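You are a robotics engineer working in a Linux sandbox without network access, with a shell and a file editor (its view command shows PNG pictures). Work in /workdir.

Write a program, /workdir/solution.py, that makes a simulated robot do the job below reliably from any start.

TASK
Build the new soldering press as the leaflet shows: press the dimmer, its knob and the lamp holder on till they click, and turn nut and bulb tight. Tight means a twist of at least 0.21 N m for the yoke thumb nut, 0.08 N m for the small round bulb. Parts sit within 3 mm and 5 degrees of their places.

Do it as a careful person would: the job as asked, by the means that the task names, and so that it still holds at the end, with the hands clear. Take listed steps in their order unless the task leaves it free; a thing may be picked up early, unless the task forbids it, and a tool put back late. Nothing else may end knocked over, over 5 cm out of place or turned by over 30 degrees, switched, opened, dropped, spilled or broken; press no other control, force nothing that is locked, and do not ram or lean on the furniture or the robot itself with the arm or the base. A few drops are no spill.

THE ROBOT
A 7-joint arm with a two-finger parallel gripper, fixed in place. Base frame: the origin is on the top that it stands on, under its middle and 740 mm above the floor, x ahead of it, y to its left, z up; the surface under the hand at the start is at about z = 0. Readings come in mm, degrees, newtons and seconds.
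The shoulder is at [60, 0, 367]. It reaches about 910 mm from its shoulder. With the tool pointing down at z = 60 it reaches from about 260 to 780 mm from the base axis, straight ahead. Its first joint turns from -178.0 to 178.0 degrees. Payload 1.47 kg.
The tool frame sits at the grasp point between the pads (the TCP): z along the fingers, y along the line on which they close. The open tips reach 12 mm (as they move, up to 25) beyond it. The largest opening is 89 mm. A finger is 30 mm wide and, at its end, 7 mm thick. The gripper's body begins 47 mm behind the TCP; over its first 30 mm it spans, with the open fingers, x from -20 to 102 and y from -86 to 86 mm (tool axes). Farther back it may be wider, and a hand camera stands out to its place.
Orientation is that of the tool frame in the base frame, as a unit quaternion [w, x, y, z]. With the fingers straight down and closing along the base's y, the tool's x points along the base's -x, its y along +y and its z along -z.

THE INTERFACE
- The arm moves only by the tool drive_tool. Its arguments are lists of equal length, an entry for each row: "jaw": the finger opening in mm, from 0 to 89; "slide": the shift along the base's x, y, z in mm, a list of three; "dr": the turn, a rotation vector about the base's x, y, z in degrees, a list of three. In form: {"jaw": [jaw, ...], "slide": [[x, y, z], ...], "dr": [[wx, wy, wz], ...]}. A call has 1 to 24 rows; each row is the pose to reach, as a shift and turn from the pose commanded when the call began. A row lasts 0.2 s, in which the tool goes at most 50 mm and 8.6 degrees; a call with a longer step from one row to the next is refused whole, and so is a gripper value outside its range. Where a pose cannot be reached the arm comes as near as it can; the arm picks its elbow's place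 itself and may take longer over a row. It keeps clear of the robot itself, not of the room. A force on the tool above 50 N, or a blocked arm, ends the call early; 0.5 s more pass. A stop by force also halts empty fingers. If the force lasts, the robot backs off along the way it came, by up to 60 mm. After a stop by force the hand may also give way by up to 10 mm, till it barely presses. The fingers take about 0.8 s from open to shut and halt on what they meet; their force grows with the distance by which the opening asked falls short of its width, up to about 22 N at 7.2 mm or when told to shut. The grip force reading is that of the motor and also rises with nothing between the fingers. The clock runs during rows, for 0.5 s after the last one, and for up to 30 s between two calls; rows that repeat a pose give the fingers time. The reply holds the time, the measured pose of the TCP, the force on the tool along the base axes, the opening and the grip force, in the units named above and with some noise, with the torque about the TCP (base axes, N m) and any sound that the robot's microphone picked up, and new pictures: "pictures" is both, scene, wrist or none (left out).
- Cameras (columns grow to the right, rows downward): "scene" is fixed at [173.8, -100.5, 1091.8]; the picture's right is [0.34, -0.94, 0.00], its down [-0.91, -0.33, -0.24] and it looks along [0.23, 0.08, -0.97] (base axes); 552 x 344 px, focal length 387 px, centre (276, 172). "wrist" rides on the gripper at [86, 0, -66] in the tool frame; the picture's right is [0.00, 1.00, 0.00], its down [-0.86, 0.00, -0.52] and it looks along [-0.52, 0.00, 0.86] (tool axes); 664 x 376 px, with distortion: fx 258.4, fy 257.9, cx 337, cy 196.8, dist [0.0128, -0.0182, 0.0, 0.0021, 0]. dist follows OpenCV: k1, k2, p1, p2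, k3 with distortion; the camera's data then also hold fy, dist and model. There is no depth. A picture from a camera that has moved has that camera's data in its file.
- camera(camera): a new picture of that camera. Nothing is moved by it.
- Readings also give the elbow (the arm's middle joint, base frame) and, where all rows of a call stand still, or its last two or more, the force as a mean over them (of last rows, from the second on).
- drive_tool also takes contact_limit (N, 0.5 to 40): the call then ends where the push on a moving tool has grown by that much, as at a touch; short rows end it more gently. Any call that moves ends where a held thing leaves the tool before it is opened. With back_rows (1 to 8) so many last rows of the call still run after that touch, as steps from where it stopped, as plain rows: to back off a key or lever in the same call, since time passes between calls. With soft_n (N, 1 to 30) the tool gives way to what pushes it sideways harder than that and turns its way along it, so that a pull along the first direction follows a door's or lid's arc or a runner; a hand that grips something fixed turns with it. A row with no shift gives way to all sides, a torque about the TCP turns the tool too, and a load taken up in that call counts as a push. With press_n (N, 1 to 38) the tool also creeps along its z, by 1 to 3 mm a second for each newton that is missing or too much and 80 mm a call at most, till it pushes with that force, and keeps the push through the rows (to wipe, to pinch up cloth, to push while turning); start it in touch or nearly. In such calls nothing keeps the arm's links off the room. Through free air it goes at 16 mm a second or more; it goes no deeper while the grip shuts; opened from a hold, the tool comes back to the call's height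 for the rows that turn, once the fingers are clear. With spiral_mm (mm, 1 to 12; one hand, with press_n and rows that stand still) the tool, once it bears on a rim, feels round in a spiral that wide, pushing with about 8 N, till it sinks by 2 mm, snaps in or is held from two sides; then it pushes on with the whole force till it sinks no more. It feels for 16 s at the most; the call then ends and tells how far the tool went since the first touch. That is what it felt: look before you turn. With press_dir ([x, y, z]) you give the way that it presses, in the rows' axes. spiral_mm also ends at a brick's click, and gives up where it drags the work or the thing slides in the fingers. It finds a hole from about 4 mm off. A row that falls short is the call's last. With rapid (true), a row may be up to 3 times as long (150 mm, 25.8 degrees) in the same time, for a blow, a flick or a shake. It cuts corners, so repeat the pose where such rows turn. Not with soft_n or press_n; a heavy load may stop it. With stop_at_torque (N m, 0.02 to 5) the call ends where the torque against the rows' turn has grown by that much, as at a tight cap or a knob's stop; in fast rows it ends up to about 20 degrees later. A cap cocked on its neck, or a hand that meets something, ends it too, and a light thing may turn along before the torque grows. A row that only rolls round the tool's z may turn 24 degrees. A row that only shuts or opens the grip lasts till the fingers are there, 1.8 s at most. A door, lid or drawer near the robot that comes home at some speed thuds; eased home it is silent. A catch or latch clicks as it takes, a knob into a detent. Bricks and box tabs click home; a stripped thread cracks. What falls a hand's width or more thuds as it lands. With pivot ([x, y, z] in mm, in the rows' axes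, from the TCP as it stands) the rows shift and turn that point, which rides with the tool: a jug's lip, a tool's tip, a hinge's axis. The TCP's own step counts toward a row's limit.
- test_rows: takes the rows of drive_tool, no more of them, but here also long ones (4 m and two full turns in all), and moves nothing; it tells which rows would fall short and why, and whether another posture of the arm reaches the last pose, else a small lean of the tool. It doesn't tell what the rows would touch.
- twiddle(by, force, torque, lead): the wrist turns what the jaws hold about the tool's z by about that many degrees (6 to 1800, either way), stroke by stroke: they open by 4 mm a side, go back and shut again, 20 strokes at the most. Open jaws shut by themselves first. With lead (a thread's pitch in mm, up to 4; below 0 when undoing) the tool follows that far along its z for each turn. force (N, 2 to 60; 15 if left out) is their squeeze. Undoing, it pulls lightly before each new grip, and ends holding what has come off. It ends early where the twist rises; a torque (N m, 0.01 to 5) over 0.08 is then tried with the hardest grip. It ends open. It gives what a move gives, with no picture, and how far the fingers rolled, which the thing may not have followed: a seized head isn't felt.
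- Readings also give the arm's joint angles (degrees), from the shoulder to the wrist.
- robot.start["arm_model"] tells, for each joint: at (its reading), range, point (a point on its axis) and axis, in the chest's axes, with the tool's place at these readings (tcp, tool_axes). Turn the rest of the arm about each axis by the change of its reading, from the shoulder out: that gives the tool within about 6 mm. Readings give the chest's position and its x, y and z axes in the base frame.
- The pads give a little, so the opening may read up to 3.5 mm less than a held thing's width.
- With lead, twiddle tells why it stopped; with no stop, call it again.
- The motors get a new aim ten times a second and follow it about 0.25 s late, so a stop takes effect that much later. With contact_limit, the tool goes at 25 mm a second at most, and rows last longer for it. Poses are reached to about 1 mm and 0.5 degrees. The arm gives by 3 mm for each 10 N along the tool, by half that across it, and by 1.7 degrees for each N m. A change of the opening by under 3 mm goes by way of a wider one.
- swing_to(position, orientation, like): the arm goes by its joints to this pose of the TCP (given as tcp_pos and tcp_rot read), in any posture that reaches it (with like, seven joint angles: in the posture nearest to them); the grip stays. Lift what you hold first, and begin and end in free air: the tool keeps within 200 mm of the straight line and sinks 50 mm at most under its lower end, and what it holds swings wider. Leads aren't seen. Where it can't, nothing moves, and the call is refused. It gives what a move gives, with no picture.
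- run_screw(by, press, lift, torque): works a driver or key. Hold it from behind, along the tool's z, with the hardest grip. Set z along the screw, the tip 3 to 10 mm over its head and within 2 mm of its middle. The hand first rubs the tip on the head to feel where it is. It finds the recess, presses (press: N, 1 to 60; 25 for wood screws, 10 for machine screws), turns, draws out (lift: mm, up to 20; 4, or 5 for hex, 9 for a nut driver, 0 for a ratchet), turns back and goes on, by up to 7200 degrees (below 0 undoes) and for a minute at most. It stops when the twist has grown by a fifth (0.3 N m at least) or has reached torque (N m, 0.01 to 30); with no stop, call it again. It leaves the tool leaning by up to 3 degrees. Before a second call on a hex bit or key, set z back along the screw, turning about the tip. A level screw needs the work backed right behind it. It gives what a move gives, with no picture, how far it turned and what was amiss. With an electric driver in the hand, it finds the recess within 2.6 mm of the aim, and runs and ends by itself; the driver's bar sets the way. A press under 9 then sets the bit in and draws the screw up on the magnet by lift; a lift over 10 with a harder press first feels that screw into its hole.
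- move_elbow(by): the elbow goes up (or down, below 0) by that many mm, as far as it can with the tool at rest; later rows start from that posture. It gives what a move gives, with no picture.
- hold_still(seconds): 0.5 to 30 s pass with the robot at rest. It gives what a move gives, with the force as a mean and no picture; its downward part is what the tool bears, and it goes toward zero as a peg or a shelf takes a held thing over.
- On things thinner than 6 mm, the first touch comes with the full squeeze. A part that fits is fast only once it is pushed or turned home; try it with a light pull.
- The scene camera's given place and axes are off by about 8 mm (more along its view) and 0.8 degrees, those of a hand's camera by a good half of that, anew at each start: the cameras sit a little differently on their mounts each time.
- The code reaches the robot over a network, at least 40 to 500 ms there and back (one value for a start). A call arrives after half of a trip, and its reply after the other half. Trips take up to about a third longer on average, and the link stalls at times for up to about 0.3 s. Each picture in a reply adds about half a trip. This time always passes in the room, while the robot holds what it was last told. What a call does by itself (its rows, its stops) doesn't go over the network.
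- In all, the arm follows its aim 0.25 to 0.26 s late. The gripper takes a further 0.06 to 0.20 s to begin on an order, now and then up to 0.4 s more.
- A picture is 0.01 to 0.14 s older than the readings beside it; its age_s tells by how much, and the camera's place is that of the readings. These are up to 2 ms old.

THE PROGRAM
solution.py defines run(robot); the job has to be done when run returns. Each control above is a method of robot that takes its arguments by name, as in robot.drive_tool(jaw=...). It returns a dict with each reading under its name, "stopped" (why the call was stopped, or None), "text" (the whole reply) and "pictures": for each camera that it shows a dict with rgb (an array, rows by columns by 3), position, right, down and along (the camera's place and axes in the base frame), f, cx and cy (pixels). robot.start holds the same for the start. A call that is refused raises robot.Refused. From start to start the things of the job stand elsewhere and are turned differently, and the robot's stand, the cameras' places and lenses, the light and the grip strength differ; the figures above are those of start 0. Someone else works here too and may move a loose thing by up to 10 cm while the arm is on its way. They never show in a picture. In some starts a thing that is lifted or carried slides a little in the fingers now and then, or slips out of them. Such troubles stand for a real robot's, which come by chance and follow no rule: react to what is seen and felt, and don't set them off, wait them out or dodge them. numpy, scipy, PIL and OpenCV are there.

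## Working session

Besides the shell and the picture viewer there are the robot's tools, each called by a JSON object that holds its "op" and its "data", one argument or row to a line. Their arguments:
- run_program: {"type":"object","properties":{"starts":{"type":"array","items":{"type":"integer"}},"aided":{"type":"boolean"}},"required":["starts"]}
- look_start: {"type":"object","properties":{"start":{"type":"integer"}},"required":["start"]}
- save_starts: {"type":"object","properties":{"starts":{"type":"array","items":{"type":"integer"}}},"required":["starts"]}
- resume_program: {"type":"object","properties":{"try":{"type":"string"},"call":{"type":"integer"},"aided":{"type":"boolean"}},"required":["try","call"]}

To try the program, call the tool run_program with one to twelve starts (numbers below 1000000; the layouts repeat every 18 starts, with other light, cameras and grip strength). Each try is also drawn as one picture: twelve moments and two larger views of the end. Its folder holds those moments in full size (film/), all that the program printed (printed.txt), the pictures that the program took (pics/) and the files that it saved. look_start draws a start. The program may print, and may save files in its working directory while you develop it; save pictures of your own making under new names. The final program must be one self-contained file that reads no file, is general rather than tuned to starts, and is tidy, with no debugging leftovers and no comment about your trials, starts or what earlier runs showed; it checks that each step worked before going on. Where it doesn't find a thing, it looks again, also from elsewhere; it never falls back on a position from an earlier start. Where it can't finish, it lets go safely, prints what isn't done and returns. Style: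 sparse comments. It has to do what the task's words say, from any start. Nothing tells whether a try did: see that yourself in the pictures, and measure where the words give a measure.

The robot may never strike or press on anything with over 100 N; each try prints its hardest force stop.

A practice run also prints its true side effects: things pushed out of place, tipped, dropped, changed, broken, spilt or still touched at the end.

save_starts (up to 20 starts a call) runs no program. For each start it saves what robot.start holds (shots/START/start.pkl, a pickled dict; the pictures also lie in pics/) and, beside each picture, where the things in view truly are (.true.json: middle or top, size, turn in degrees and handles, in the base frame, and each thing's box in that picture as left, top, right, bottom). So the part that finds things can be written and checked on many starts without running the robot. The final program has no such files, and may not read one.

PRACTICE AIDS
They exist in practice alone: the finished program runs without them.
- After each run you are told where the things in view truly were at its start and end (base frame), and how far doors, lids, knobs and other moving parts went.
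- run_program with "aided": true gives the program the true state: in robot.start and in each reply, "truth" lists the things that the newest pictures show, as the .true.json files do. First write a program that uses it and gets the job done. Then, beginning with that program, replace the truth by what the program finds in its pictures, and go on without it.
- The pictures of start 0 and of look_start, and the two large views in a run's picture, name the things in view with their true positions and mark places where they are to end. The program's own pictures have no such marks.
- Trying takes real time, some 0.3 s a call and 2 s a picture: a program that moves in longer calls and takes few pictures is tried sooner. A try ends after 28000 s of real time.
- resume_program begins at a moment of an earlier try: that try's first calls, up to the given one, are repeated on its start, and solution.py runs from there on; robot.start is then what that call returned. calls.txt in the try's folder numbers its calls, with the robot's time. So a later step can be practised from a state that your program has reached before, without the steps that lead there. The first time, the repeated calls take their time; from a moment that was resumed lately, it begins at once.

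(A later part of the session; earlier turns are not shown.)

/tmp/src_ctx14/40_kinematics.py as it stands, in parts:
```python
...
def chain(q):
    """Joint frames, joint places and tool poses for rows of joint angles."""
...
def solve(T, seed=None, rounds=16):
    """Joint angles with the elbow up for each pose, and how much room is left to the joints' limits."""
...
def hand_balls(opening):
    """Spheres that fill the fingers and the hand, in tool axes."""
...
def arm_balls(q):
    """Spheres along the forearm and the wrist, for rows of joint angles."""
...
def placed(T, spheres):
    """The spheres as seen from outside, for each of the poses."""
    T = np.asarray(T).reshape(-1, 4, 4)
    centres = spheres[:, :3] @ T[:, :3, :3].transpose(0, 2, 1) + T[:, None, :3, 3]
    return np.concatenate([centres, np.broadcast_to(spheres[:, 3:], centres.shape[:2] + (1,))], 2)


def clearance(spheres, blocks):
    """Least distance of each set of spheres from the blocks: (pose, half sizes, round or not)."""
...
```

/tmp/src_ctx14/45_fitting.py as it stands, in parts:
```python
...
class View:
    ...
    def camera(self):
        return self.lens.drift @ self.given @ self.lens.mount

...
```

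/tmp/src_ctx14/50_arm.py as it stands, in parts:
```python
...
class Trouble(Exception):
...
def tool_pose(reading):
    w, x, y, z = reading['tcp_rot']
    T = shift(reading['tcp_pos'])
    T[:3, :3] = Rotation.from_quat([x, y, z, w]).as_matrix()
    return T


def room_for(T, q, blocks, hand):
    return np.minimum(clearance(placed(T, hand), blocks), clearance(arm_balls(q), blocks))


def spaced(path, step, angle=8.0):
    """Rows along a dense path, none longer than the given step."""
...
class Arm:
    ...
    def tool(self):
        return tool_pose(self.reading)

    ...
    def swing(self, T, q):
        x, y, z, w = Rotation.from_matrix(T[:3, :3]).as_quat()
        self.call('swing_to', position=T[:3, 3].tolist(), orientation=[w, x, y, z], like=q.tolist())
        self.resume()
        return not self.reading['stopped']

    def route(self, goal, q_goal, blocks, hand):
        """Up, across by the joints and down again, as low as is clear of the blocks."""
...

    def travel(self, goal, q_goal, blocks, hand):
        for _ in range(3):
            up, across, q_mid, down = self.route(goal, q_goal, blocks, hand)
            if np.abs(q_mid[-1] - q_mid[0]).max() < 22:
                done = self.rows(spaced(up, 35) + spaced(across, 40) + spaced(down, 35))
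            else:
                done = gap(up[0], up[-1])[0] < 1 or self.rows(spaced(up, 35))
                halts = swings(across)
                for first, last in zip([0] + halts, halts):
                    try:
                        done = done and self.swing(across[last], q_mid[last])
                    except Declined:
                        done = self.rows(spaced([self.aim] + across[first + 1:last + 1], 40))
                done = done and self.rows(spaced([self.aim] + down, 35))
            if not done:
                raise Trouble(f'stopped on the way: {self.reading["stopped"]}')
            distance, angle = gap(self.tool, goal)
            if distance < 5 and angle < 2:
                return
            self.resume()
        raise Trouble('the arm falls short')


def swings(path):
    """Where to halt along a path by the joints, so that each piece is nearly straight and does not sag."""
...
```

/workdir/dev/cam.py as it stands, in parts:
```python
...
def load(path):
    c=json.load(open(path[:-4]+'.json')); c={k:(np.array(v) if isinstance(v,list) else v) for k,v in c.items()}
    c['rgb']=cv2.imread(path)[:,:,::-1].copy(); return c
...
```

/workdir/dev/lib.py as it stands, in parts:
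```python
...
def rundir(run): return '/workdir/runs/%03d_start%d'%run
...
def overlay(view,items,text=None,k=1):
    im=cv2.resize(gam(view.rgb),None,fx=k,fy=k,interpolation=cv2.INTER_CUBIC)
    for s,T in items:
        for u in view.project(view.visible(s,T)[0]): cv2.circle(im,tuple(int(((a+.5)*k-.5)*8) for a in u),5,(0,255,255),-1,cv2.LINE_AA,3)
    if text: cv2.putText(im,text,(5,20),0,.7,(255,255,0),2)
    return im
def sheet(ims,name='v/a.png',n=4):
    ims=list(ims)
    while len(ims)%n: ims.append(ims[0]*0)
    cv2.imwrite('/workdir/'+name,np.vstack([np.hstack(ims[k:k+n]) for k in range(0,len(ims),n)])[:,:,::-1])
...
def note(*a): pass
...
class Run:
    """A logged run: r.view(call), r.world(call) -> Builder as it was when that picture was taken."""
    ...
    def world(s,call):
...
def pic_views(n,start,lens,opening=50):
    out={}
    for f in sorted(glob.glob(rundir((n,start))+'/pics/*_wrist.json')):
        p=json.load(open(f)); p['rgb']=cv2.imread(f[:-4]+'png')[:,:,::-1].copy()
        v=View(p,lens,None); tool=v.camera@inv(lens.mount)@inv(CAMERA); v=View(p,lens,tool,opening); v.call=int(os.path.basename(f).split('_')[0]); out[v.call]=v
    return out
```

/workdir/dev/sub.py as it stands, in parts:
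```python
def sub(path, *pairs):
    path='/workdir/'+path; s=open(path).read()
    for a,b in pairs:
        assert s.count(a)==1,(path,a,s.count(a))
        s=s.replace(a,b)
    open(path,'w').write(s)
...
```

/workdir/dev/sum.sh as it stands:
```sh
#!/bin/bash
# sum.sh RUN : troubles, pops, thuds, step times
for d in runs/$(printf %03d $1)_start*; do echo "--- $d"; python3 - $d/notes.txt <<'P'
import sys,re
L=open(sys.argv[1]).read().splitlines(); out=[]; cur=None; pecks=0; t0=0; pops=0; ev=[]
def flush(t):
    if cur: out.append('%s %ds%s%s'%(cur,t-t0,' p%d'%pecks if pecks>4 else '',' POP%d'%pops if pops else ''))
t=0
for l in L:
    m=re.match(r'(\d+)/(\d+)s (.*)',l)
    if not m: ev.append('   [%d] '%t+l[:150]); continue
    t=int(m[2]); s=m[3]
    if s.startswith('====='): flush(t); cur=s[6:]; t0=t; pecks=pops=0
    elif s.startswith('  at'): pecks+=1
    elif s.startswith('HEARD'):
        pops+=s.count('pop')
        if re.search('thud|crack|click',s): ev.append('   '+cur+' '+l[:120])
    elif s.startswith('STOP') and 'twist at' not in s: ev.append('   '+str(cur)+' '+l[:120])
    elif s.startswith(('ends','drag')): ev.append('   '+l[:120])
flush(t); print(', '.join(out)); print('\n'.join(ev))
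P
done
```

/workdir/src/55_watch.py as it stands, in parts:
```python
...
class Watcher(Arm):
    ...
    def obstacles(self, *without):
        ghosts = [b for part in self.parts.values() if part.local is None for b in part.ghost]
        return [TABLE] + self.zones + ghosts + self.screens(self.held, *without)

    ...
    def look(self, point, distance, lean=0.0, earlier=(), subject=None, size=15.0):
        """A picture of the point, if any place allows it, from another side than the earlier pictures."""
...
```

```bash
cd /workdir; cat > /tmp/t3.py <<'E'
exec(open('/workdir/dev/lib.py').read())
r=Run(40,120); w=r.world(77)
V=pic_views(39,120,r.lens); v=V[84]
print(v.tool[:3,3])
w.reading=dict(w.reading,**{'tcp_pos': [486.7, 97.5, 88.2], 'tcp_rot': [-0.041, 0.98, 0.108, 0.164], 'joint angles': [-0.4, 21.9, 17.5, 148.5, 27.6, -10.1, -25.8]})
w.aim=w.tool
nest=w.parts['nest']; print('nest',nest.middle, 'aimed', v.eye+v.camera[:3,2]*178)
stop=tool_pose({'tcp_pos': [501.0, 38.4, 59.1], 'tcp_rot': [-0.013, 0.95, 0.091, 0.298]}); qs=np.array([-5.3, 37.5, 9.1, 152.2, 1.6, -44.0, -12.3])
hand=w.hand()
for n,t in w.things.items():
    if t.local is not None:
        a=clearance(placed(stop,hand),t.blocks)[0]; b=clearance(arm_balls(qs),t.blocks)[0]
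        if min(a,b)<55: print(n,'hand %.1f arm %.1f'%(a,b))
print('table',clearance(placed(stop,hand),[TABLE]),clearance(arm_balls(qs),[TABLE]))
class Stop(Exception): pass
def go(T,q):
    up,across,q_mid,down=w.route(T,q,w.obstacles(),w.hand())
    print('goal',T[:3,3],T[:3,2],q,'rise',up[-1][2,3]-up[0][2,3],down[0][2,3]-down[-1][2,3], 'gap to stop',gap(T,stop))
    if gap(T,stop)[0]<30:
        for t,qq in zip(across,q_mid): print(t[:3,3],qq,'%.1f %.1f'%(clearance(placed(t,hand),w.obstacles())[0],clearance(arm_balls(qq),w.obstacles())[0]))
    raise Trouble('x')
w.go=go
w.reading['stopped']=None
w.look(v.eye+v.camera[:3,2]*178,178,35,[v],nest,6)
sheet([overlay(v,[(nest.shape,nest.pose)]),overlay(V[91],[(nest.shape,nest.pose)])],n=2)
E
python /tmp/t3.py
```

```text
[486.92  97.28  87.99]
nest [508.57 103.77   6.05] aimed [507.21 107.11   4.24]
base hand 4.1 arm 60.0
nest hand 31.1 arm 60.0
carriage hand 23.2 arm 60.0
table [60.] [60.]
goal [437.13  48.79  80.85] [ 0.73  0.45 -0.51] [-19.12  58.05  -0.44 154.23 -42.71 -82.22   8.26] rise 0.0 0.0 gap to stop (np.float64(68.26358567089821), np.float64(35.40907918076431))
goal [500.51 137.88  84.64] [ 0.09 -0.3  -0.95] [ 31.26  27.04  -8.77 127.14 -27.41  31.24 -34.88] rise 76.43864996713346 80.0 gap to stop (np.float64(102.70432187753251), np.float64(83.859608337207))
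goal [501.64 120.34  89.38] [ 0.07 -0.09 -0.99] [ 21.15  23.32  -4.67 133.11 -11.65  21.54 -55.61] rise 0.0 0.0 gap to stop (np.float64(87.36367175847049), np.float64(79.69284393720528))
goal [515.26  94.16  89.23] [-0.03  0.13 -0.99] [  5.48  25.24   4.3  128.64  12.4   27.4   19.59] rise 0.0 0.0 gap to stop (np.float64(64.96040348346395), np.float64(49.69418131057267))
goal [501.64 141.27 118.18] [ 0.07 -0.09 -0.99] [ 22.29  19.53  -3.1  131.93 -11.52  26.8  -53.68] rise 0.0 0.0 gap to stop (np.float64(118.63193283067761), np.float64(79.69284393720528))
goal [528.09 101.65  87.85] [-0.2   0.11 -0.97] [  6.73  31.59   2.73 115.69   9.88  43.58 -47.4 ] rise 0.0 0.0 gap to stop (np.float64(74.57275286809397), np.float64(57.244620106459635))
goal [503.28  97.03  89.91] [ 0.11  0.13 -0.99] [  3.39  21.85   8.25 138.16  14.18  12.99 -15.83] rise 0.0 0.0 gap to stop (np.float64(66.27218650960788), np.float64(28.157553910616233))
goal [531.9  169.3  160.91] [ 0.06 -0.15 -0.99] [ 24.99  20.17  -2.47 120.82 -13.08  39.83 -15.39] rise 0.0 0.0 gap to stop (np.float64(168.68716980785254), np.float64(51.724853083157164))
goal [511.51  93.84  89.45] [-0.01  0.2  -0.98] [  1.61  24.45   7.42 130.87  20.51  24.91 -58.18] rise 0.0 0.0 gap to stop (np.float64(64.07282561625361), np.float64(48.072257092661346))
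goal [504.63  59.44 167.77] [ 0.3   0.16 -0.94] [  4.69   5.93   4.96 146.79  34.82  10.29  -0.63] rise 0.0 0.0 gap to stop (np.float64(110.74875637026007), np.float64(40.13103812304991))
goal [515.69 139.12 171.35] [ 0.15  0.04 -0.99] [ 17.15  10.99  -0.11 135.26  -0.72  24.58 -31.14] rise 0.0 0.0 gap to stop (np.float64(151.52385933653886), np.float64(45.17826770180096))
goal [529.53 134.17 170.95] [ 0.17 -0.09 -0.98] [ 20.24  13.57  -2.55 130.93 -15.04  28.66  16.6 ] rise 0.0 0.0 gap to stop (np.float64(149.98764887888817), np.float64(26.99317075692866))
```

View /workdir/runs/042_start120/film.png

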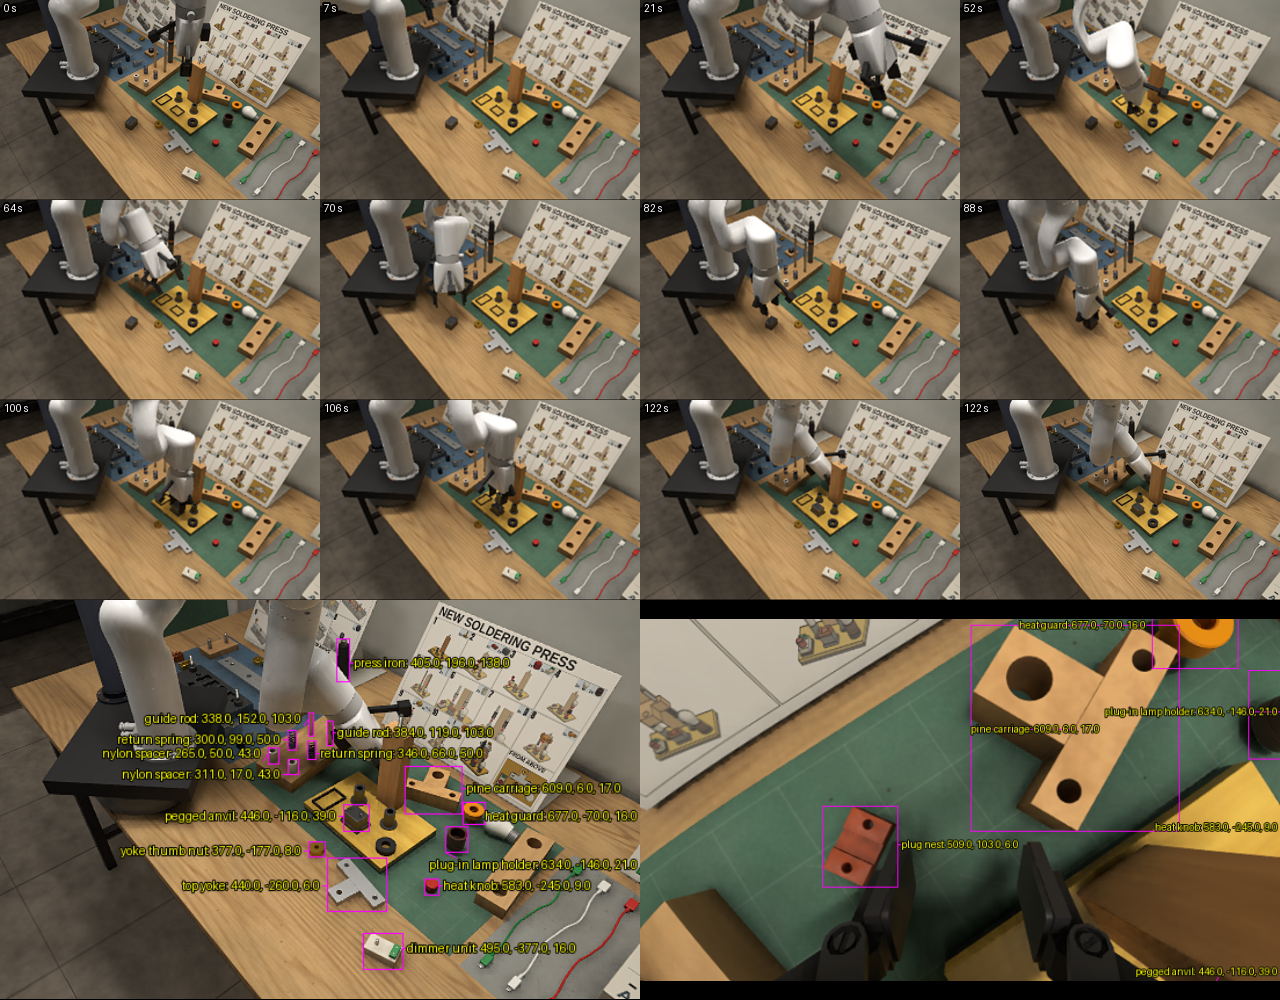

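```bash
cd /workdir; cat > /tmp/t4.py <<'E'
exec(open('/workdir/dev/lib.py').read())
q0=np.array([-0.4, 21.9, 17.5, 148.5, 27.6, -10.1, -25.8]); q1=np.array([-19.12,58.05,-0.44,154.23,-42.71,-82.22,8.26])
r=Run(40,120); w=r.world(77); w.reading=r.log[77][2] if 'opening' in r.log[77][2] else w.reading
hand=w.hand()
for q in np.linspace(q0,q1,11):
    T=chain(q)[2][0]; print(q,T[:3,3],T[:3,2],'%.1f'%clearance(placed(T,hand),w.obstacles())[0])
rows=[]
for s in (101,105,106,107,108,112):
    log=pickle.load(open(rundir((38,s))+'/log.pkl','rb')); last=log[0][2]
    for i,(n,kw,rep) in enumerate(log):
        if not isinstance(rep,dict) or 'joint angles' not in rep: continue
        if n=='swing_to':
            a,b,l=np.array(last['joint angles']),np.array(rep['joint angles']),np.array(kw['like'])
            P,Q=chain(np.linspace(a,b,21))[2],chain(np.linspace(a,l,21))[2]
            h=hand_balls(50)
            dev=np.linalg.norm(placed(P,h)[...,:3]-placed(Q,h)[...,:3],axis=2).max(1)
            rows.append((s,i,np.abs(l-a).max(),np.abs(b-l).max(),dev.max(),dev[-1],rep['t']-last['t'],bool(rep['stopped'])))
        last=rep
R=np.array(rows,float); print(len(R))
print('posture miss pct',np.percentile(R[:,3],[50,90,99,100]),'dev',np.percentile(R[:,4],[50,90,99,100]))
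print(R[np.argsort(-R[:,4])[:15]])
E
python /tmp/t4.py
```

```text
[ -0.4  21.9  17.5 148.5  27.6 -10.1 -25.8] [487.22  97.22  88.13] [ 0.31  0.11 -0.94] 23.3
[ -2.27  25.51  15.71 149.07  20.57 -17.31 -22.39] [497.47  74.57  78.39] [ 0.37  0.08 -0.92] 22.4
[ -4.14  29.13  13.91 149.65  13.54 -24.52 -18.99] [504.26  57.43  70.16] [ 0.43  0.07 -0.9 ] 8.4
[ -6.02  32.74  12.12 150.22   6.51 -31.74 -15.58] [507.46  45.58  63.34] [ 0.48  0.08 -0.87] 0.2
[ -7.89  36.36  10.32 150.79  -0.52 -38.95 -12.18] [507.    38.55  58.06] [ 0.53  0.1  -0.84] -3.1
[ -9.76  39.97   8.53 151.37  -7.55 -46.16  -8.77] [502.89  35.67  54.67] [ 0.58  0.14 -0.8 ] -1.9
[-11.63  43.59   6.74 151.94 -14.59 -53.37  -5.36] [495.25  36.08  53.59] [ 0.62  0.19 -0.76] 6.2
[-13.5   47.2    4.94 152.51 -21.62 -60.58  -1.96] [484.38  38.76  55.32] [ 0.65  0.26 -0.71] 13.2
[-15.38  50.82   3.15 153.08 -28.65 -67.8    1.45] [470.69  42.57  60.3 ] [ 0.68  0.32 -0.65] 11.9
[-17.25  54.43   1.35 153.66 -35.68 -75.01   4.85] [454.74  46.32  68.8 ] [ 0.71  0.39 -0.59] 13.7
[-19.12  58.05  -0.44 154.23 -42.71 -82.22   8.26] [437.15  48.75  80.85] [ 0.73  0.45 -0.51] 23.1
1394
posture miss pct [ 1.32  3.72 12.97 70.33] dev [  1.28   2.2    5.63 206.37]
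[[112.   615.   105.3   70.33 206.37 206.37   2.1    1.  ]
 [108.     3.    98.11  23.38  21.64   0.93   3.1    0.  ]
 [106.   240.   122.52   5.83  11.67   1.14   3.4    0.  ]
 [107.   543.    71.02   7.05  10.7    0.94   2.2    0.  ]
 [112.    15.    53.35   7.8   10.37   1.98   1.8    0.  ]
 [105.   935.    65.84   6.24   8.15   1.63   3.5    0.  ]
 [105.   114.    66.66   2.57   7.56   0.61   2.3    0.  ]
 [101.   117.    93.12  10.42   7.2    1.67   2.8    0.  ]
 [105.   156.    52.83   5.74   6.93   1.69   2.2    0.  ]
 [105.   431.   110.68   1.85   6.44   1.27   3.3    0.  ]
 [106.   858.   103.34  12.78   6.44   0.81   3.1    0.  ]
 [112.   626.    99.5    3.1    6.24   1.13   4.4    0.  ]
 [106.   248.    80.67   7.86   5.88   1.09   2.7    0.  ]
 [101.   394.   115.9    2.35   5.63   0.41   3.3    0.  ]
 [106.   194.    52.93   5.24   5.63   1.01   2.1    0.  ]]
```

```bash
cd /workdir; cat > /tmp/t4.py <<'E'
exec(open('/workdir/dev/lib.py').read())
q0=np.array([-0.4, 21.9, 17.5, 148.5, 27.6, -10.1, -25.8]); print(solve(chain(q0)[2],q0))
rows=[]
for s in (101,105,106,107,108,112):
    log=pickle.load(open(rundir((38,s))+'/log.pkl','rb')); last=log[0][2]
    for i,(n,kw,rep) in enumerate(log):
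        if not isinstance(rep,dict) or 'joint angles' not in rep: continue
        if n=='swing_to':
            a,b,l=np.array(last['joint angles']),np.array(rep['joint angles']),np.array(kw['like'])
            p=solve(chain(a)[2],a)[0][0]
            P,Q=chain(np.linspace(a,l,21))[2],chain(np.linspace(p,l,21))[2]
            h=hand_balls(50)
            dev=np.linalg.norm(placed(P,h)[...,:3]-placed(Q,h)[...,:3],axis=2).max(1)
            rows.append((s,i,np.abs(l-a).max(),np.abs(p-a).max(),dev.max(),np.abs(b-l).max(),rep['t']-last['t'],bool(rep['stopped'])))
        last=rep
R=np.array(rows,float); print(len(R))
print('start posture miss pct',np.percentile(R[:,3],[50,90,99,100]),'dev',np.percentile(R[:,4],[50,75,90,95,99,100]))
print(R[np.argsort(-R[:,4])[:15]]); print(R[R[:,-1]>0])
E
python /tmp/t4.py
```

```text
(array([[  1.63,  21.32,  10.69, 149.82,   4.64, -10.1 ,  -6.32]]), array([26.18]))
1394
start posture miss pct [ 1.71  9.16 33.6  61.03] dev [  0.22   1.14   5.26  13.06  31.88 154.27]
[[105.   115.    65.11  51.37 154.27   0.32   2.6    0.  ]
 [105.   715.    51.38  33.15  72.93   0.71   2.2    0.  ]
 [105.     2.   139.6   61.03  63.69   1.2    4.2    0.  ]
 [108.   647.    64.58  44.5   54.92   0.5    2.     0.  ]
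 [106.   682.    47.73  28.85  50.68   0.81   2.     0.  ]
 [105.    46.    62.79  44.65  48.26   0.31   2.5    0.  ]
 [106.   115.    61.32  38.57  44.45   1.65   2.3    0.  ]
 [101.   117.    93.12  44.74  43.59  10.42   2.8    0.  ]
 [105.   425.    62.37  43.96  42.35   1.9    2.5    0.  ]
 [107.   477.    76.4   23.82  40.27   3.38   2.3    0.  ]
 [105.   721.    61.58  34.14  40.24   0.5    2.5    0.  ]
 [106.   532.    52.71  26.    39.54   0.5    2.1    0.  ]
 [105.   697.    49.11  29.51  39.01   1.72   2.     0.  ]
 [105.   783.    54.7   51.19  34.29   0.37   2.3    0.  ]
 [106.   688.    37.61  25.44  31.69   0.66   1.8    0.  ]]
[[112.   615.   105.3   11.21   2.19  70.33   2.1    1.  ]]
```

```bash
cd /workdir; python - <<'E'
exec(open('/workdir/dev/sub.py').read())
sub('src/50_arm.py',
('''                for first, last in zip([0] + halts, halts):
                    try:
                        done = done and self.swing(across[last], q_mid[last])
                    except Declined:
                        done = self.rows(spaced([self.aim] + across[first + 1:last + 1], 40))
''','''                for first, last in zip([0] + halts, halts):
                    done = done and self.sweep(across[first:last + 1], q_mid[first:last + 1], blocks, hand)
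'''),
('''    def travel(self, goal''','''    def sweep(self, path, q_path, blocks, hand):
        """Follows the path by the joints, or by rows if a swing from the arm's present posture would stray."""
        q = np.linspace(self.joints, q_path[-1], len(path))
        swung, least = chain(q)[2], np.minimum(room_for(path, q_path, blocks, hand), 20) - 3
        if len(swings(swung)) == 1 and np.all(room_for(swung, q, blocks, hand) > least):
            with suppress(Declined):
                return self.swing(path[-1], q_path[-1])
        note('BY ROWS', len(swings(swung)), room_for(swung, q, blocks, hand).min(), least.min() + 3, self.joints, q_path[0], q_path[-1])
        return self.rows(spaced([self.aim] + path[1:], 40))

    def travel(self, goal'''))
E
python dev/build.py
```

```text
2383 lines
```

{"op": "run_program", "data": {
  "starts": [116,123,128,129,130,131,132,133]
}}

```text
start 116: the program ran to its end; ended at 1318 s after 856 calls; force stops 0; side effects: none; picture: runs/044_start116/film.png
truly, at the start (base frame, mm): pegged anvil middle [58.0, 343.0, 19.0], turned -24.0 degrees; plug nest middle [137.0, 430.0, 6.0], turned -57.0 degrees; guide rod middle [381.0, 634.0, 103.0], turned -99.0 degrees; nylon spacer middle [257.0, 654.0, 43.0], turned -99.0 degrees; return spring middle [317.0, 644.0, 50.0], turned -99.0 degrees; guide rod middle [372.0, 579.0, 103.0], turned -99.0 degrees; nylon spacer middle [249.0, 598.0, 43.0], turned -99.0 degrees; return spring middle [308.0, 589.0, 50.0], turned -99.0 degrees; pine carriage middle [462.0, 443.0, 17.0], turned -86.0 degrees; top yoke middle [419.0, 306.0, 6.0], turned -100.0 degrees; heat guard middle [132.0, 260.0, 16.0], turned 4.0 degrees; press iron middle [451.0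, 595.0, 138.0], turned -99.0 degrees; yoke thumb nut middle [349.0, 190.0, 8.0], turned -38.0 degrees; dimmer unit middle [480.0, 193.0, 16.0], turned -139.0 degrees; heat knob middle [167.0, 162.0, 9.0], turned 93.0 degrees; plug-in lamp holder middle [433.0, 28.0, 21.0], turned -161.0 degrees
truly, at the end (base frame, mm): pegged anvil middle [233.0, 355.0, 39.0], turned 90.0 degrees; plug nest middle [233.0, 354.0, 56.0], turned -89.0 degrees; guide rod middle [282.0, 398.0, 119.0], turned 120.0 degrees; nylon spacer middle [282.0, 397.0, 69.0], turned 150.0 degrees; return spring middle [282.0, 397.0, 102.0], turned 134.0 degrees; guide rod middle [281.0, 314.0, 119.0], turned 43.0 degrees; pine carriage middle [254.0, 357.0, 138.0], turned -91.0 degrees; top yoke middle [305.0, 357.0, 206.0], turned -92.0 degrees; heat guard middle [233.0, 357.0, 151.0], turned 93.0 degrees; press iron middle [232.0, 358.0, 175.0], turned 29.0 degrees; yoke thumb nut middle [327.0, 355.0, 220.0], turned -106.0 degrees; dimmer unit middle [236.0, 435.0, 36.0], turned -90.0 degrees; heat knob middle [225.0, 435.0, 49.0], turned -156.0 degrees; rod stand middle [352.0, 610.0, 65.0], turned -99.0 degrees; wide core pin middle [318.0, 713.0, 16.0], turned -95.0 degrees; new press base middle [270.0, 355.0, 115.0], turned -90.0 degrees
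wall 1199 cpu 103 calls 857
7
854/1315s seated? nest score 0.55 support 0.44 n 309 [-0.2 -0.4 0.6] tilt 0.8
The press is built.

start 123: the program ran to its end; ended at 1563 s after 921 calls; force stops 0; side effects: none; picture: runs/044_start123/film.png
truly, at the start (base frame, mm): pegged anvil middle [364.0, -77.0, 19.0], turned 167.0 degrees; plug nest middle [238.0, -170.0, 6.0], turned -54.0 degrees; guide rod middle [716.0, -348.0, 103.0], turned 180.0 degrees; nylon spacer middle [717.0, -223.0, 43.0], turned 180.0 degrees; return spring middle [717.0, -283.0, 50.0], turned 180.0 degrees; guide rod middle [660.0, -348.0, 103.0], turned 180.0 degrees; nylon spacer middle [661.0, -223.0, 43.0], turned 180.0 degrees; return spring middle [661.0, -283.0, 50.0], turned 180.0 degrees; pine carriage middle [551.0, -411.0, 17.0], turned -177.0 degrees; top yoke middle [410.0, -439.0, 6.0], turned -103.0 degrees; heat guard middle [221.0, -282.0, 24.0], turned -176.0 degrees; press iron middle [688.0, -423.0, 138.0], turned 180.0 degrees; yoke thumb nut middle [350.0, -159.0, 8.0], turned 23.0 degrees; dimmer unit middle [296.0, -301.0, 16.0], turned 3.0 degrees; heat knob middle [307.0, -473.0, 9.0], turned 173.0 degrees; plug-in lamp holder middle [276.0, -392.0, 21.0], turned -152.0 degrees
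truly, at the end (base frame, mm): pegged anvil middle [455.0, -234.0, 39.0], turned 0.0 degrees; plug nest middle [454.0, -235.0, 56.0], turned 0.0 degrees; guide rod middle [498.0, -282.0, 119.0], turned -76.0 degrees; nylon spacer middle [497.0, -282.0, 69.0], turned 150.0 degrees; return spring middle [497.0, -282.0, 102.0], turned 120.0 degrees; guide rod middle [414.0, -281.0, 119.0], turned 14.0 degrees; pine carriage middle [456.0, -254.0, 138.0], turned 179.0 degrees; top yoke middle [456.0, -305.0, 206.0], turned 177.0 degrees; heat guard middle [458.0, -233.0, 151.0], turned -106.0 degrees; press iron middle [458.0, -232.0, 175.0], turned 119.0 degrees; yoke thumb nut middle [455.0, -327.0, 220.0], turned -150.0 degrees; dimmer unit middle [535.0, -236.0, 36.0], turned -180.0 degrees; heat knob middle [535.0, -225.0, 49.0], turned 96.0 degrees; plug-in lamp holder middle [373.0, -234.0, 43.0], turned -172.0 degrees; small round bulb middle [373.0, -234.0, 80.0], turned -84.0 degrees; new press base middle [455.0, -270.0, 115.0], turned -180.0 degrees
wall 1354 cpu 134 calls 922
.0
917/1557s seated? nest score 0.55 support 0.46 n 230 [1.2 -0.6 0.1] tilt 1.0
The press is built.

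start 128: the program ran to its end; ended at 1459 s after 931 calls; force stops 0; side effects: none; picture: runs/044_start128/film.png
truly, at the start (base frame, mm): pegged anvil middle [397.0, -322.0, 19.0], turned -158.0 degrees; plug nest middle [612.0, -61.0, 6.0], turned -101.0 degrees; guide rod middle [313.0, 201.0, 103.0], turned -54.0 degrees; nylon spacer middle [211.0, 128.0, 43.0], turned -54.0 degrees; return spring middle [260.0, 163.0, 50.0], turned -54.0 degrees; guide rod middle [346.0, 156.0, 103.0], turned -54.0 degrees; nylon spacer middle [244.0, 83.0, 43.0], turned -54.0 degrees; return spring middle [293.0, 118.0, 50.0], turned -54.0 degrees; pine carriage middle [492.0, 127.0, 17.0], turned -154.0 degrees; top yoke middle [276.0, -161.0, 6.0], turned 137.0 degrees; heat guard middle [619.0, -145.0, 16.0], turned 142.0 degrees; press iron middle [390.0, 222.0, 138.0], turned -54.0 degrees; yoke thumb nut middle [613.0, -269.0, 8.0], turned -81.0 degrees; dimmer unit middle [638.0, 22.0, 16.0], turned 120.0 degrees; heat knob middle [827.0, -36.0, 9.0], turned -44.0 degrees; plug-in lamp holder middle [855.0, -90.0, 18.0], turned -153.0 degrees
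truly, at the end (base frame, mm): pegged anvil middle [409.0, -79.0, 39.0], turned 135.0 degrees; plug nest middle [410.0, -78.0, 56.0], turned -45.0 degrees; guide rod middle [413.0, -14.0, 119.0], turned 15.0 degrees; nylon spacer middle [413.0, -14.0, 69.0], turned -1.0 degrees; guide rod middle [472.0, -74.0, 119.0], turned 105.0 degrees; nylon spacer middle [473.0, -74.0, 69.0], turned -90.0 degrees; return spring middle [472.0, -74.0, 102.0], turned -73.0 degrees; pine carriage middle [422.0, -64.0, 138.0], turned -45.0 degrees; top yoke middle [458.0, -27.0, 206.0], turned -47.0 degrees; heat guard middle [408.0, -77.0, 151.0], turned 54.0 degrees; press iron middle [407.0, -78.0, 175.0], turned 44.0 degrees; yoke thumb nut middle [475.0, -13.0, 220.0], turned -74.0 degrees; dimmer unit middle [354.0, -20.0, 36.0], turned -45.0 degrees; heat knob middle [346.0, -28.0, 49.0], turned 35.0 degrees; plug-in lamp holder middle [467.0, -136.0, 43.0], turned 36.0 degrees; small round bulb middle [467.0, -136.0, 80.0], turned -65.0 degrees
wall 1269 cpu 131 calls 932
1
926/1448s seated? nest score 0.56 support 0.36 n 258 [0.1 -0.7 -1.0] tilt 0.3
The press is built.

start 129: the program ran to its end; ended at 1422 s after 855 calls; force stops 0; side effects: none; picture: runs/044_start129/film.png
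truly, at the start (base frame, mm): pegged anvil middle [584.0, -294.0, 19.0], turned -29.0 degrees; plug nest middle [523.0, -407.0, 6.0], turned -47.0 degrees; guide rod middle [351.0, 120.0, 103.0], turned -45.0 degrees; nylon spacer middle [262.0, 32.0, 43.0], turned -45.0 degrees; return spring middle [305.0, 74.0, 50.0], turned -45.0 degrees; guide rod middle [390.0, 81.0, 103.0], turned -45.0 degrees; nylon spacer middle [302.0, -8.0, 43.0], turned -45.0 degrees; return spring middle [344.0, 35.0, 50.0], turned -45.0 degrees; pine carriage middle [545.0, 29.0, 17.0], turned -44.0 degrees; top yoke middle [698.0, -124.0, 6.0], turned -37.0 degrees; heat guard middle [447.0, -244.0, 16.0], turned -179.0 degrees; press iron middle [423.0, 154.0, 138.0], turned -45.0 degrees; yoke thumb nut middle [635.0, -18.0, 8.0], turned -128.0 degrees; dimmer unit middle [631.0, -259.0, 16.0], turned 47.0 degrees; heat knob middle [660.0, -211.0, 9.0], turned -35.0 degrees; plug-in lamp holder middle [552.0, -357.0, 18.0], turned -42.0 degrees
truly, at the end (base frame, mm): pegged anvil middle [480.0, -150.0, 39.0], turned -45.0 degrees; plug nest middle [480.0, -150.0, 56.0], turned 135.0 degrees; guide rod middle [484.0, -85.0, 119.0], turned 15.0 degrees; return spring middle [484.0, -85.0, 102.0], turned -135.0 degrees; guide rod middle [543.0, -145.0, 119.0], turned -78.0 degrees; nylon spacer middle [544.0, -145.0, 69.0], turned -129.0 degrees; return spring middle [544.0, -144.0, 102.0], turned -164.0 degrees; pine carriage middle [493.0, -134.0, 138.0], turned -46.0 degrees; top yoke middle [529.0, -98.0, 206.0], turned -47.0 degrees; heat guard middle [478.0, -149.0, 151.0], turned -150.0 degrees; press iron middle [478.0, -149.0, 175.0], turned -1.0 degrees; yoke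 thumb nut middle [546.0, -83.0, 220.0], turned -60.0 degrees; dimmer unit middle [425.0, -91.0, 36.0], turned -45.0 degrees; heat knob middle [417.0, -99.0, 49.0], turned -66.0 degrees; plug-in lamp holder middle [538.0, -207.0, 43.0], turned -44.0 degrees; small round bulb middle [538.0, -207.0, 80.0], turned 90.0 degrees
wall 1259 cpu 118 calls 856
.6
851/1415s seated? nest score 0.58 support 0.39 n 269 [0.3 0.6 -0.1] tilt 0.5
The press is built.

start 130: the program ran to its end; ended at 1278 s after 830 calls; force stops 0; side effects: none; picture: runs/044_start130/film.png
truly, at the start (base frame, mm): pegged anvil middle [54.0, -653.0, 19.0], turned -169.0 degrees; plug nest middle [256.0, -552.0, 6.0], turned -149.0 degrees; guide rod middle [331.0, -104.0, 103.0], turned -83.0 degrees; nylon spacer middle [207.0, -120.0, 43.0], turned -83.0 degrees; return spring middle [266.0, -112.0, 50.0], turned -83.0 degrees; guide rod middle [338.0, -159.0, 103.0], turned -83.0 degrees; nylon spacer middle [214.0, -175.0, 43.0], turned -83.0 degrees; return spring middle [273.0, -168.0, 50.0], turned -83.0 degrees; pine carriage middle [390.0, -320.0, 17.0], turned -139.0 degrees; top yoke middle [20.0, -396.0, 6.0], turned 0.0 degrees; heat guard middle [192.0, -675.0, 16.0], turned 174.0 degrees; press iron middle [408.0, -122.0, 138.0], turned -83.0 degrees; yoke thumb nut middle [346.0, -462.0, 8.0], turned -19.0 degrees; dimmer unit middle [174.0, -567.0, 16.0], turned -49.0 degrees; heat knob middle [366.0, -515.0, 9.0], turned -62.0 degrees; plug-in lamp holder middle [110.0, -481.0, 21.0], turned -91.0 degrees
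truly, at the end (base frame, mm): pegged anvil middle [184.0, -395.0, 39.0], turned 90.0 degrees; plug nest middle [184.0, -395.0, 56.0], turned -90.0 degrees; guide rod middle [233.0, -353.0, 119.0], turned -44.0 degrees; guide rod middle [232.0, -437.0, 119.0], turned -108.0 degrees; nylon spacer middle [232.0, -437.0, 69.0], turned -90.0 degrees; return spring middle [232.0, -437.0, 102.0], turned -165.0 degrees; pine carriage middle [204.0, -394.0, 138.0], turned -91.0 degrees; top yoke middle [256.0, -395.0, 206.0], turned -92.0 degrees; heat guard middle [184.0, -394.0, 151.0], turned 22.0 degrees; press iron middle [183.0, -394.0, 175.0], turned -76.0 degrees; yoke thumb nut middle [277.0, -395.0, 220.0], turned -100.0 degrees; dimmer unit middle [186.0, -315.0, 36.0], turned -90.0 degrees; heat knob middle [175.0, -315.0, 49.0], turned 176.0 degrees; plug-in lamp holder middle [184.0, -477.0, 43.0], turned 134.0 degrees; small round bulb middle [184.0, -477.0, 80.0], turned 79.0 degrees; new press base middle [220.0, -395.0, 115.0], turned -90.0 degrees
wall 1098 cpu 105 calls 831
3
826/1272s seated? nest score 0.62 support 0.48 n 333 [-0.0 -0.5 0.3] tilt 0.2
The press is built.

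start 131: the program ran to its end; ended at 1356 s after 841 calls; force stops 0; side effects: none; picture: runs/044_start131/film.png
truly, at the start (base frame, mm): pegged anvil middle [424.0, -354.0, 19.0], turned -21.0 degrees; plug nest middle [498.0, -405.0, 6.0], turned -51.0 degrees; guide rod middle [350.0, 76.0, 103.0], turned -51.0 degrees; nylon spacer middle [253.0, -2.0, 43.0], turned -51.0 degrees; return spring middle [299.0, 35.0, 50.0], turned -51.0 degrees; guide rod middle [385.0, 32.0, 103.0], turned -51.0 degrees; nylon spacer middle [288.0, -46.0, 43.0], turned -51.0 degrees; return spring middle [334.0, -8.0, 50.0], turned -51.0 degrees; pine carriage middle [533.0, -6.0, 17.0], turned -41.0 degrees; top yoke middle [618.0, -111.0, 6.0], turned -43.0 degrees; heat guard middle [649.0, -372.0, 16.0], turned -114.0 degrees; press iron middle [426.0, 101.0, 138.0], turned -51.0 degrees; yoke thumb nut middle [845.0, -33.0, 8.0], turned 114.0 degrees; dimmer unit middle [582.0, -301.0, 16.0], turned -34.0 degrees; heat knob middle [550.0, -443.0, 9.0], turned -76.0 degrees; plug-in lamp holder middle [708.0, -211.0, 21.0], turned 35.0 degrees
truly, at the end (base frame, mm): pegged anvil middle [445.0, -185.0, 39.0], turned -45.0 degrees; plug nest middle [444.0, -184.0, 56.0], turned -45.0 degrees; guide rod middle [449.0, -120.0, 119.0], turned 177.0 degrees; nylon spacer middle [449.0, -121.0, 69.0], turned -150.0 degrees; return spring middle [449.0, -120.0, 102.0], turned -134.0 degrees; guide rod middle [508.0, -180.0, 119.0], turned -14.0 degrees; nylon spacer middle [508.0, -180.0, 69.0], turned -88.0 degrees; return spring middle [508.0, -180.0, 102.0], turned -59.0 degrees; pine carriage middle [458.0, -170.0, 139.0], turned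 -46.0 degrees; top yoke middle [495.0, -134.0, 206.0], turned -48.0 degrees; heat guard middle [444.0, -183.0, 151.0], turned -146.0 degrees; press iron middle [444.0, -183.0, 175.0], turned 44.0 degrees; yoke thumb nut middle [510.0, -119.0, 220.0], turned -71.0 degrees; dimmer unit middle [390.0, -127.0, 36.0], turned -45.0 degrees; heat knob middle [382.0, -134.0, 49.0], turned 87.0 degrees; plug-in lamp holder middle [503.0, -242.0, 43.0], turned 110.0 degrees
wall 1241 cpu 122 calls 842
.2
837/1350s seated? nest score 0.66 support 0.47 n 249 [0.0 -0.3 0.0] tilt 0.3
The press is built.

start 132: the program ran to its end; ended at 1377 s after 890 calls; force stops 0; side effects: none; picture: runs/044_start132/film.png
truly, at the start (base frame, mm): pegged anvil middle [55.0, -341.0, 19.0], turned 35.0 degrees; plug nest middle [231.0, -196.0, 6.0], turned 175.0 degrees; guide rod middle [338.0, -57.0, 103.0], turned -84.0 degrees; nylon spacer middle [214.0, -70.0, 43.0], turned -84.0 degrees; return spring middle [274.0, -64.0, 50.0], turned -84.0 degrees; guide rod middle [344.0, -113.0, 103.0], turned -84.0 degrees; nylon spacer middle [220.0, -126.0, 43.0], turned -84.0 degrees; return spring middle [279.0, -120.0, 50.0], turned -84.0 degrees; pine carriage middle [393.0, -265.0, 17.0], turned -107.0 degrees; top yoke middle [382.0, -472.0, 6.0], turned -169.0 degrees; heat guard middle [182.0, -500.0, 16.0], turned -67.0 degrees; press iron middle [416.0, -77.0, 138.0], turned -84.0 degrees; yoke thumb nut middle [71.0, -517.0, 8.0], turned -26.0 degrees; dimmer unit middle [23.0, -616.0, 16.0], turned -56.0 degrees; heat knob middle [497.0, -660.0, 9.0], turned 173.0 degrees; plug-in lamp holder middle [269.0, -643.0, 18.0], turned -7.0 degrees
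truly, at the end (base frame, mm): pegged anvil middle [184.0, -345.0, 39.0], turned 90.0 degrees; plug nest middle [184.0, -345.0, 56.0], turned 91.0 degrees; guide rod middle [232.0, -386.0, 119.0], turned -76.0 degrees; nylon spacer middle [232.0, -387.0, 69.0], turned -90.0 degrees; return spring middle [232.0, -387.0, 102.0], turned 150.0 degrees; pine carriage middle [205.0, -344.0, 138.0], turned -90.0 degrees; top yoke middle [256.0, -343.0, 206.0], turned -92.0 degrees; heat guard middle [184.0, -344.0, 151.0], turned -158.0 degrees; press iron middle [184.0, -344.0, 175.0], turned -76.0 degrees; yoke thumb nut middle [277.0, -345.0, 220.0], turned 161.0 degrees; dimmer unit middle [186.0, -265.0, 36.0], turned -90.0 degrees; heat knob middle [175.0, -265.0, 49.0], turned -83.0 degrees; plug-in lamp holder middle [184.0, -427.0, 43.0], turned -36.0 degrees; small round bulb middle [184.0, -427.0, 80.0], turned 40.0 degrees; new press base middle [220.0, -345.0, 115.0], turned -90.0 degrees
wall 1203 cpu 110 calls 891
.5
885/1369s seated? nest score 0.48 support 0.33 n 339 [-0.6 0.1 0.7] tilt 0.9
The press is built.

start 133: the program ran to its end; ended at 1388 s after 911 calls; force stops 0; side effects: none; picture: runs/044_start133/film.png
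truly, at the start (base frame, mm): pegged anvil middle [599.0, 78.0, 19.0], turned 145.0 degrees; plug nest middle [294.0, 167.0, 6.0], turned -110.0 degrees; guide rod middle [713.0, 379.0, 103.0], turned -141.0 degrees; nylon spacer middle [635.0, 477.0, 43.0], turned -141.0 degrees; return spring middle [673.0, 430.0, 50.0], turned -141.0 degrees; guide rod middle [670.0, 344.0, 103.0], turned -141.0 degrees; nylon spacer middle [591.0, 442.0, 43.0], turned -141.0 degrees; return spring middle [629.0, 395.0, 50.0], turned -141.0 degrees; pine carriage middle [666.0, 156.0, 17.0], turned -139.0 degrees; top yoke middle [372.0, 338.0, 6.0], turned 23.0 degrees; heat guard middle [209.0, 188.0, 16.0], turned 102.0 degrees; press iron middle [738.0, 303.0, 138.0], turned -141.0 degrees; yoke thumb nut middle [341.0, 75.0, 8.0], turned -148.0 degrees; dimmer unit middle [453.0, 11.0, 16.0], turned -100.0 degrees; heat knob middle [544.0, -18.0, 9.0], turned -79.0 degrees; plug-in lamp holder middle [526.0, 49.0, 21.0], turned 131.0 degrees
truly, at the end (base frame, mm): pegged anvil middle [487.0, 227.0, 39.0], turned 45.0 degrees; plug nest middle [486.0, 227.0, 56.0], turned -135.0 degrees; guide rod middle [552.0, 222.0, 119.0], turned 136.0 degrees; nylon spacer middle [551.0, 223.0, 69.0], turned 180.0 degrees; return spring middle [551.0, 222.0, 102.0], turned 150.0 degrees; guide rod middle [491.0, 164.0, 119.0], turned 165.0 degrees; nylon spacer middle [492.0, 164.0, 69.0], turned -31.0 degrees; return spring middle [492.0, 164.0, 102.0], turned 134.0 degrees; pine carriage middle [502.0, 214.0, 138.0], turned -136.0 degrees; top yoke middle [538.0, 177.0, 206.0], turned -138.0 degrees; heat guard middle [489.0, 228.0, 151.0], turned 158.0 degrees; press iron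 middle [489.0, 228.0, 175.0], turned 149.0 degrees; yoke thumb nut middle [553.0, 161.0, 220.0], turned 128.0 degrees; dimmer unit middle [545.0, 282.0, 36.0], turned -135.0 degrees; heat knob middle [537.0, 290.0, 49.0], turned -21.0 degrees; plug-in lamp holder middle [429.0, 169.0, 43.0], turned -38.0 degrees
wall 1230 cpu 120 calls 912
0.9
907/1382s seated? nest score 0.69 support 0.51 n 268 [0.3 0.6 0.6] tilt 0.2
The press is built.
```

```bash
cd /workdir; bash dev/sum.sh 44 | cut -c1-420; grep -h "BY ROWS" runs/044_*/notes.txt | cut -c1-200 | head -60; grep -c "BY ROWS" runs/044_*/notes.txt
```

```text
--- runs/044_start116
anvil 54s p5, nest 39s, dimmer 42s, knob 65s p7, holder 48s, bulb 201s, left rod 51s, right rod 49s, left spacer 57s, right spacer 63s, left spring 65s, right spring 63s, carriage 72s p7, yoke 43s, nut 236s, guard 46s, iron 63s
   [1315] The press is built.
--- runs/044_start123
anvil 74s, nest 52s, dimmer 59s, knob 57s, holder 61s, bulb 334s POP2, left rod 64s, right rod 55s, left spacer 68s, right spacer 67s, left spring 56s, right spring 50s, carriage 71s, yoke 53s, nut 238s, guard 48s, iron 71s
   bulb 415/650s STOP stopped in row 3: the held thing left the tool; the commanded pose is now the measured one
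   [1557] The press is built.
--- runs/044_start128
anvil 44s, nest 67s, dimmer 59s, knob 90s, holder 108s, bulb 250s POP2, left rod 47s, right rod 47s, left spacer 56s, right spacer 55s, left spring 61s, right spring 63s, carriage 54s, yoke 45s, nut 224s, guard 53s, iron 65s
   162/242s drag tight knob 5.8 [0.0 9.3 33.9] [-0.0 -0.3 -0.9] 22.0
   241/343s ends holder 4 score 0.81 support 0.55 n 597 (0.2 0.2) [-0.3 184.8]
   276/390s ends holder 4 score 0.84 support 0.57 n 567 (0.3 0.2) [0.0 178.3]
   bulb 401/563s STOP stopped in row 3: the held thing left the tool; the commanded pose is now the measured one
   bulb 477/660s STOP stopped in row 3: the held thing left the tool; the commanded pose is now the measured one
   [1448] The press is built.
--- runs/044_start129
anvil 41s, nest 45s, dimmer 49s, knob 68s, holder 54s, bulb 179s, left rod 55s, right rod 47s, left spacer 164s p29, right spacer 61s, left spring 59s, right spring 69s p5, carriage 75s, yoke 42s, nut 229s, guard 50s, iron 60s
   201/292s ends holder 4 score 0.92 support 0.61 n 559 (0.2 0.4) [-0.3 188.6]
   [1415] The press is built.
--- runs/044_start130
anvil 38s, nest 35s, dimmer 50s, knob 53s, holder 46s, bulb 242s POP1, left rod 51s, right rod 46s, left spacer 53s, right spacer 63s p5, left spring 56s, right spring 48s, carriage 48s, yoke 42s, nut 216s, guard 52s, iron 54s
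   [1272] The press is built.
--- runs/044_start131
anvil 38s, nest 47s, dimmer 44s, knob 58s, holder 44s, bulb 164s, left rod 46s, right rod 53s, left spacer 105s p15, right spacer 71s, left spring 69s, right spring 52s, carriage 62s, yoke 48s, nut 276s, guard 42s, iron 72s
   683/967s drag tight nut inf [0.0 12.0 -16.4] [0.0 0.0 1.0] 29.8
   690/982s drag [-76.9 -78.6 -0.0] [-0.5 -0.4 -8.3] [0.4 -0.7 0.8]
   691/988s dragged [-69.2 -73.6 -5.3] [0.7 -1.3 -0.6]
   [1350] The press is built.
--- runs/044_start132
anvil 50s, nest 34s, dimmer 67s p7, knob 53s, holder 154s p16, bulb 190s, left rod 54s, right rod 52s, left spacer 59s, right spacer 49s, left spring 60s, right spring 50s, carriage 53s, yoke 42s, nut 221s, guard 45s, iron 55s
   225/309s ends holder 4 score 0.68 support 0.38 n 461 (1.0 1.5) [-0.1 180.6]
   262/360s ends holder 4 score 0.92 support 0.57 n 590 (0.5 0.2) [-0.0 176.8]
   337/464s ends bulb 4 score 0.99 support 0.65 n 355 (0.3 0.3) [2.0 117.7]
   [1369] The press is built.
--- runs/044_start133
anvil 57s, nest 43s, dimmer 56s p5, knob 58s, holder 58s, bulb 189s, left rod 78s p5, right rod 46s, left spacer 54s, right spacer 70s, left spring 45s, right spring 51s, carriage 87s p14, yoke 34s, yoke 70s, nut 219s, guard 44s, iron 60s
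   [971] yoke: the yoke is no longer there
   [1382] The press is built.
236/325s BY ROWS 2 60.0 20.0 [-50.6 4.1 -42.2 155.6 -128.5 -72.7 53.5] [-84.7 3.5 -7.5 155.2 -129.4 -70.7 54.9] [-40.9 4.0 -3.5 137.0 -59.6 -10.2 93.8]
1/2s BY ROWS 2 48.6 20.0 [-97.3 -48.5 59.3 113.9 40.3 94.5 134.7] [-63.0 -22.4 44.7 116.5 15.8 80.1 156.6] [-24.2 -9.8 2.5 132.5 -34.0 39.0 67.4]
4/7s BY ROWS 2 60.0 20.0 [-94.0 -28.4 68.0 133.7 10.3 33.7 35.4] [-38.3 -10.2 16.0 132.7 -30.5 37.8 64.9] [-10.7 5.9 0.0 120.8 -0.0 22.2 0.0]
7/11s BY ROWS 2 60.0 20.0 [-133.2 -11.7 121.3 120.2 22.6 23.5 -16.0] [-116.6 -61.9 81.7 114.2 83.5 62.9 -47.3] [-94.7 -39.2 60.4 109.0 61.7 54.2 -35.0]
8/14s BY ROWS 2 60.0 20.0 [-131.2 21.6 129.6 111.9 -28.7 37.2 22.4] [-94.7 -39.2 60.4 109.0 61.7 54.2 -35.0] [-74.0 -17.8 40.3 104.1 41.2 46.0 -23.3]
9/15s BY ROWS 2 19.8 20.0 [-133.1 29.4 124.9 106.0 -26.5 40.8 19.9] [-74.0 -17.8 40.3 104.1 41.2 46.0 -23.3] [-32.5 25.0 -0.0 94.2 0.0 29.6 0.0]
12/19s BY ROWS 2 3.9 20.0 [-72.7 35.5 50.7 91.5 -43.6 37.9 26.0] [-36.6 25.1 4.8 94.2 -3.8 29.7 2.4] [-48.9 -8.9 -0.0 137.6 0.0 20.1 -0.0]
475/726s BY ROWS 2 28.5 20.0 [-97.4 42.3 59.6 104.1 49.0 31.7 -90.8] [-64.0 28.1 15.4 101.0 77.2 51.6 -102.2] [-34.3 24.8 5.7 114.9 61.0 6.0 -73.7]
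740/1147s BY ROWS 2 17.6 18.7 [-49.2 8.9 -18.3 136.2 70.8 62.6 -72.6] [-67.6 8.1 0.5 136.5 69.0 60.2 -71.7] [-69.6 24.5 16.7 130.2 19.4 5.1 -21.7]
1/1s BY ROWS 2 22.9 20.0 [-99.6 -45.0 59.9 113.8 37.7 92.2 132.8] [-50.5 -17.4 31.7 116.5 9.2 78.6 158.2] [-10.3 -19.3 4.8 141.3 -32.3 39.6 67.0]
5/10s BY ROWS 1 -69.2 18.1 [-82.3 -27.0 63.3 108.9 8.1 57.2 31.7] [-19.9 -9.5 14.2 108.3 -22.3 59.9 52.9] [-9.4 -65.4 2.4 139.3 -6.2 87.5 11.4]
8/15s BY ROWS 1 2.9 20.0 [-16.3 -81.1 8.6 170.3 2.0 71.5 6.3] [-10.5 -80.3 4.5 170.1 -3.8 71.4 11.8] [19.5 -46.3 0.0 165.0 0.0 30.1 0.0]
540/770s BY ROWS 1 10.9 13.4 [19.7 38.3 9.8 148.6 73.1 -57.8 -43.8] [27.0 37.5 3.1 149.3 73.2 -53.6 -41.7] [-11.4 -10.2 -3.7 170.5 38.5 27.6 -82.3]
7/10s BY ROWS 1 18.9 20.0 [-69.5 -32.9 -0.4 105.4 -8.5 86.7 7.2] [-70.8 -32.8 0.5 105.3 -8.2 86.8 7.0] [-88.7 -58.0 -0.4 119.6 1.1 99.3 -1.8]
631/860s BY ROWS 2 21.0 20.0 [-62.9 31.4 -0.7 92.9 -7.4 73.1 9.5] [-62.6 31.3 -1.1 93.1 -7.3 72.9 9.4] [-50.2 8.6 8.1 149.0 25.7 3.2 -23.2]
634/864s BY ROWS 2 15.0 15.0 [-62.9 8.9 18.8 149.7 15.8 2.4 -15.7] [-52.9 8.6 10.3 149.1 23.9 3.0 -21.8] [-8.2 51.8 0.5 158.8 45.4 -80.1 -7.9]
259/356s BY ROWS 2 30.8 20.0 [-140.2 23.0 0.0 137.5 66.5 52.8 -79.3] [-145.6 23.1 5.3 137.4 64.6 51.4 -78.0] [-86.2 26.4 -4.6 124.5 -29.8 54.2 9.4]
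334/460s BY ROWS 2 14.3 20.0 [-94.0 34.5 11.8 118.5 -72.1 -36.1 69.0] [-83.6 34.2 0.0 117.1 -72.0 -41.1 73.7] [8.9 32.5 -52.9 131.8 38.8 -7.8 63.2]
runs/044_start116/notes.txt:1
runs/044_start123/notes.txt:8
runs/044_start128/notes.txt:0
runs/044_start129/notes.txt:4
runs/044_start130/notes.txt:3
runs/044_start131/notes.txt:0
runs/044_start132/notes.txt:2
runs/044_start133/notes.txt:0
```

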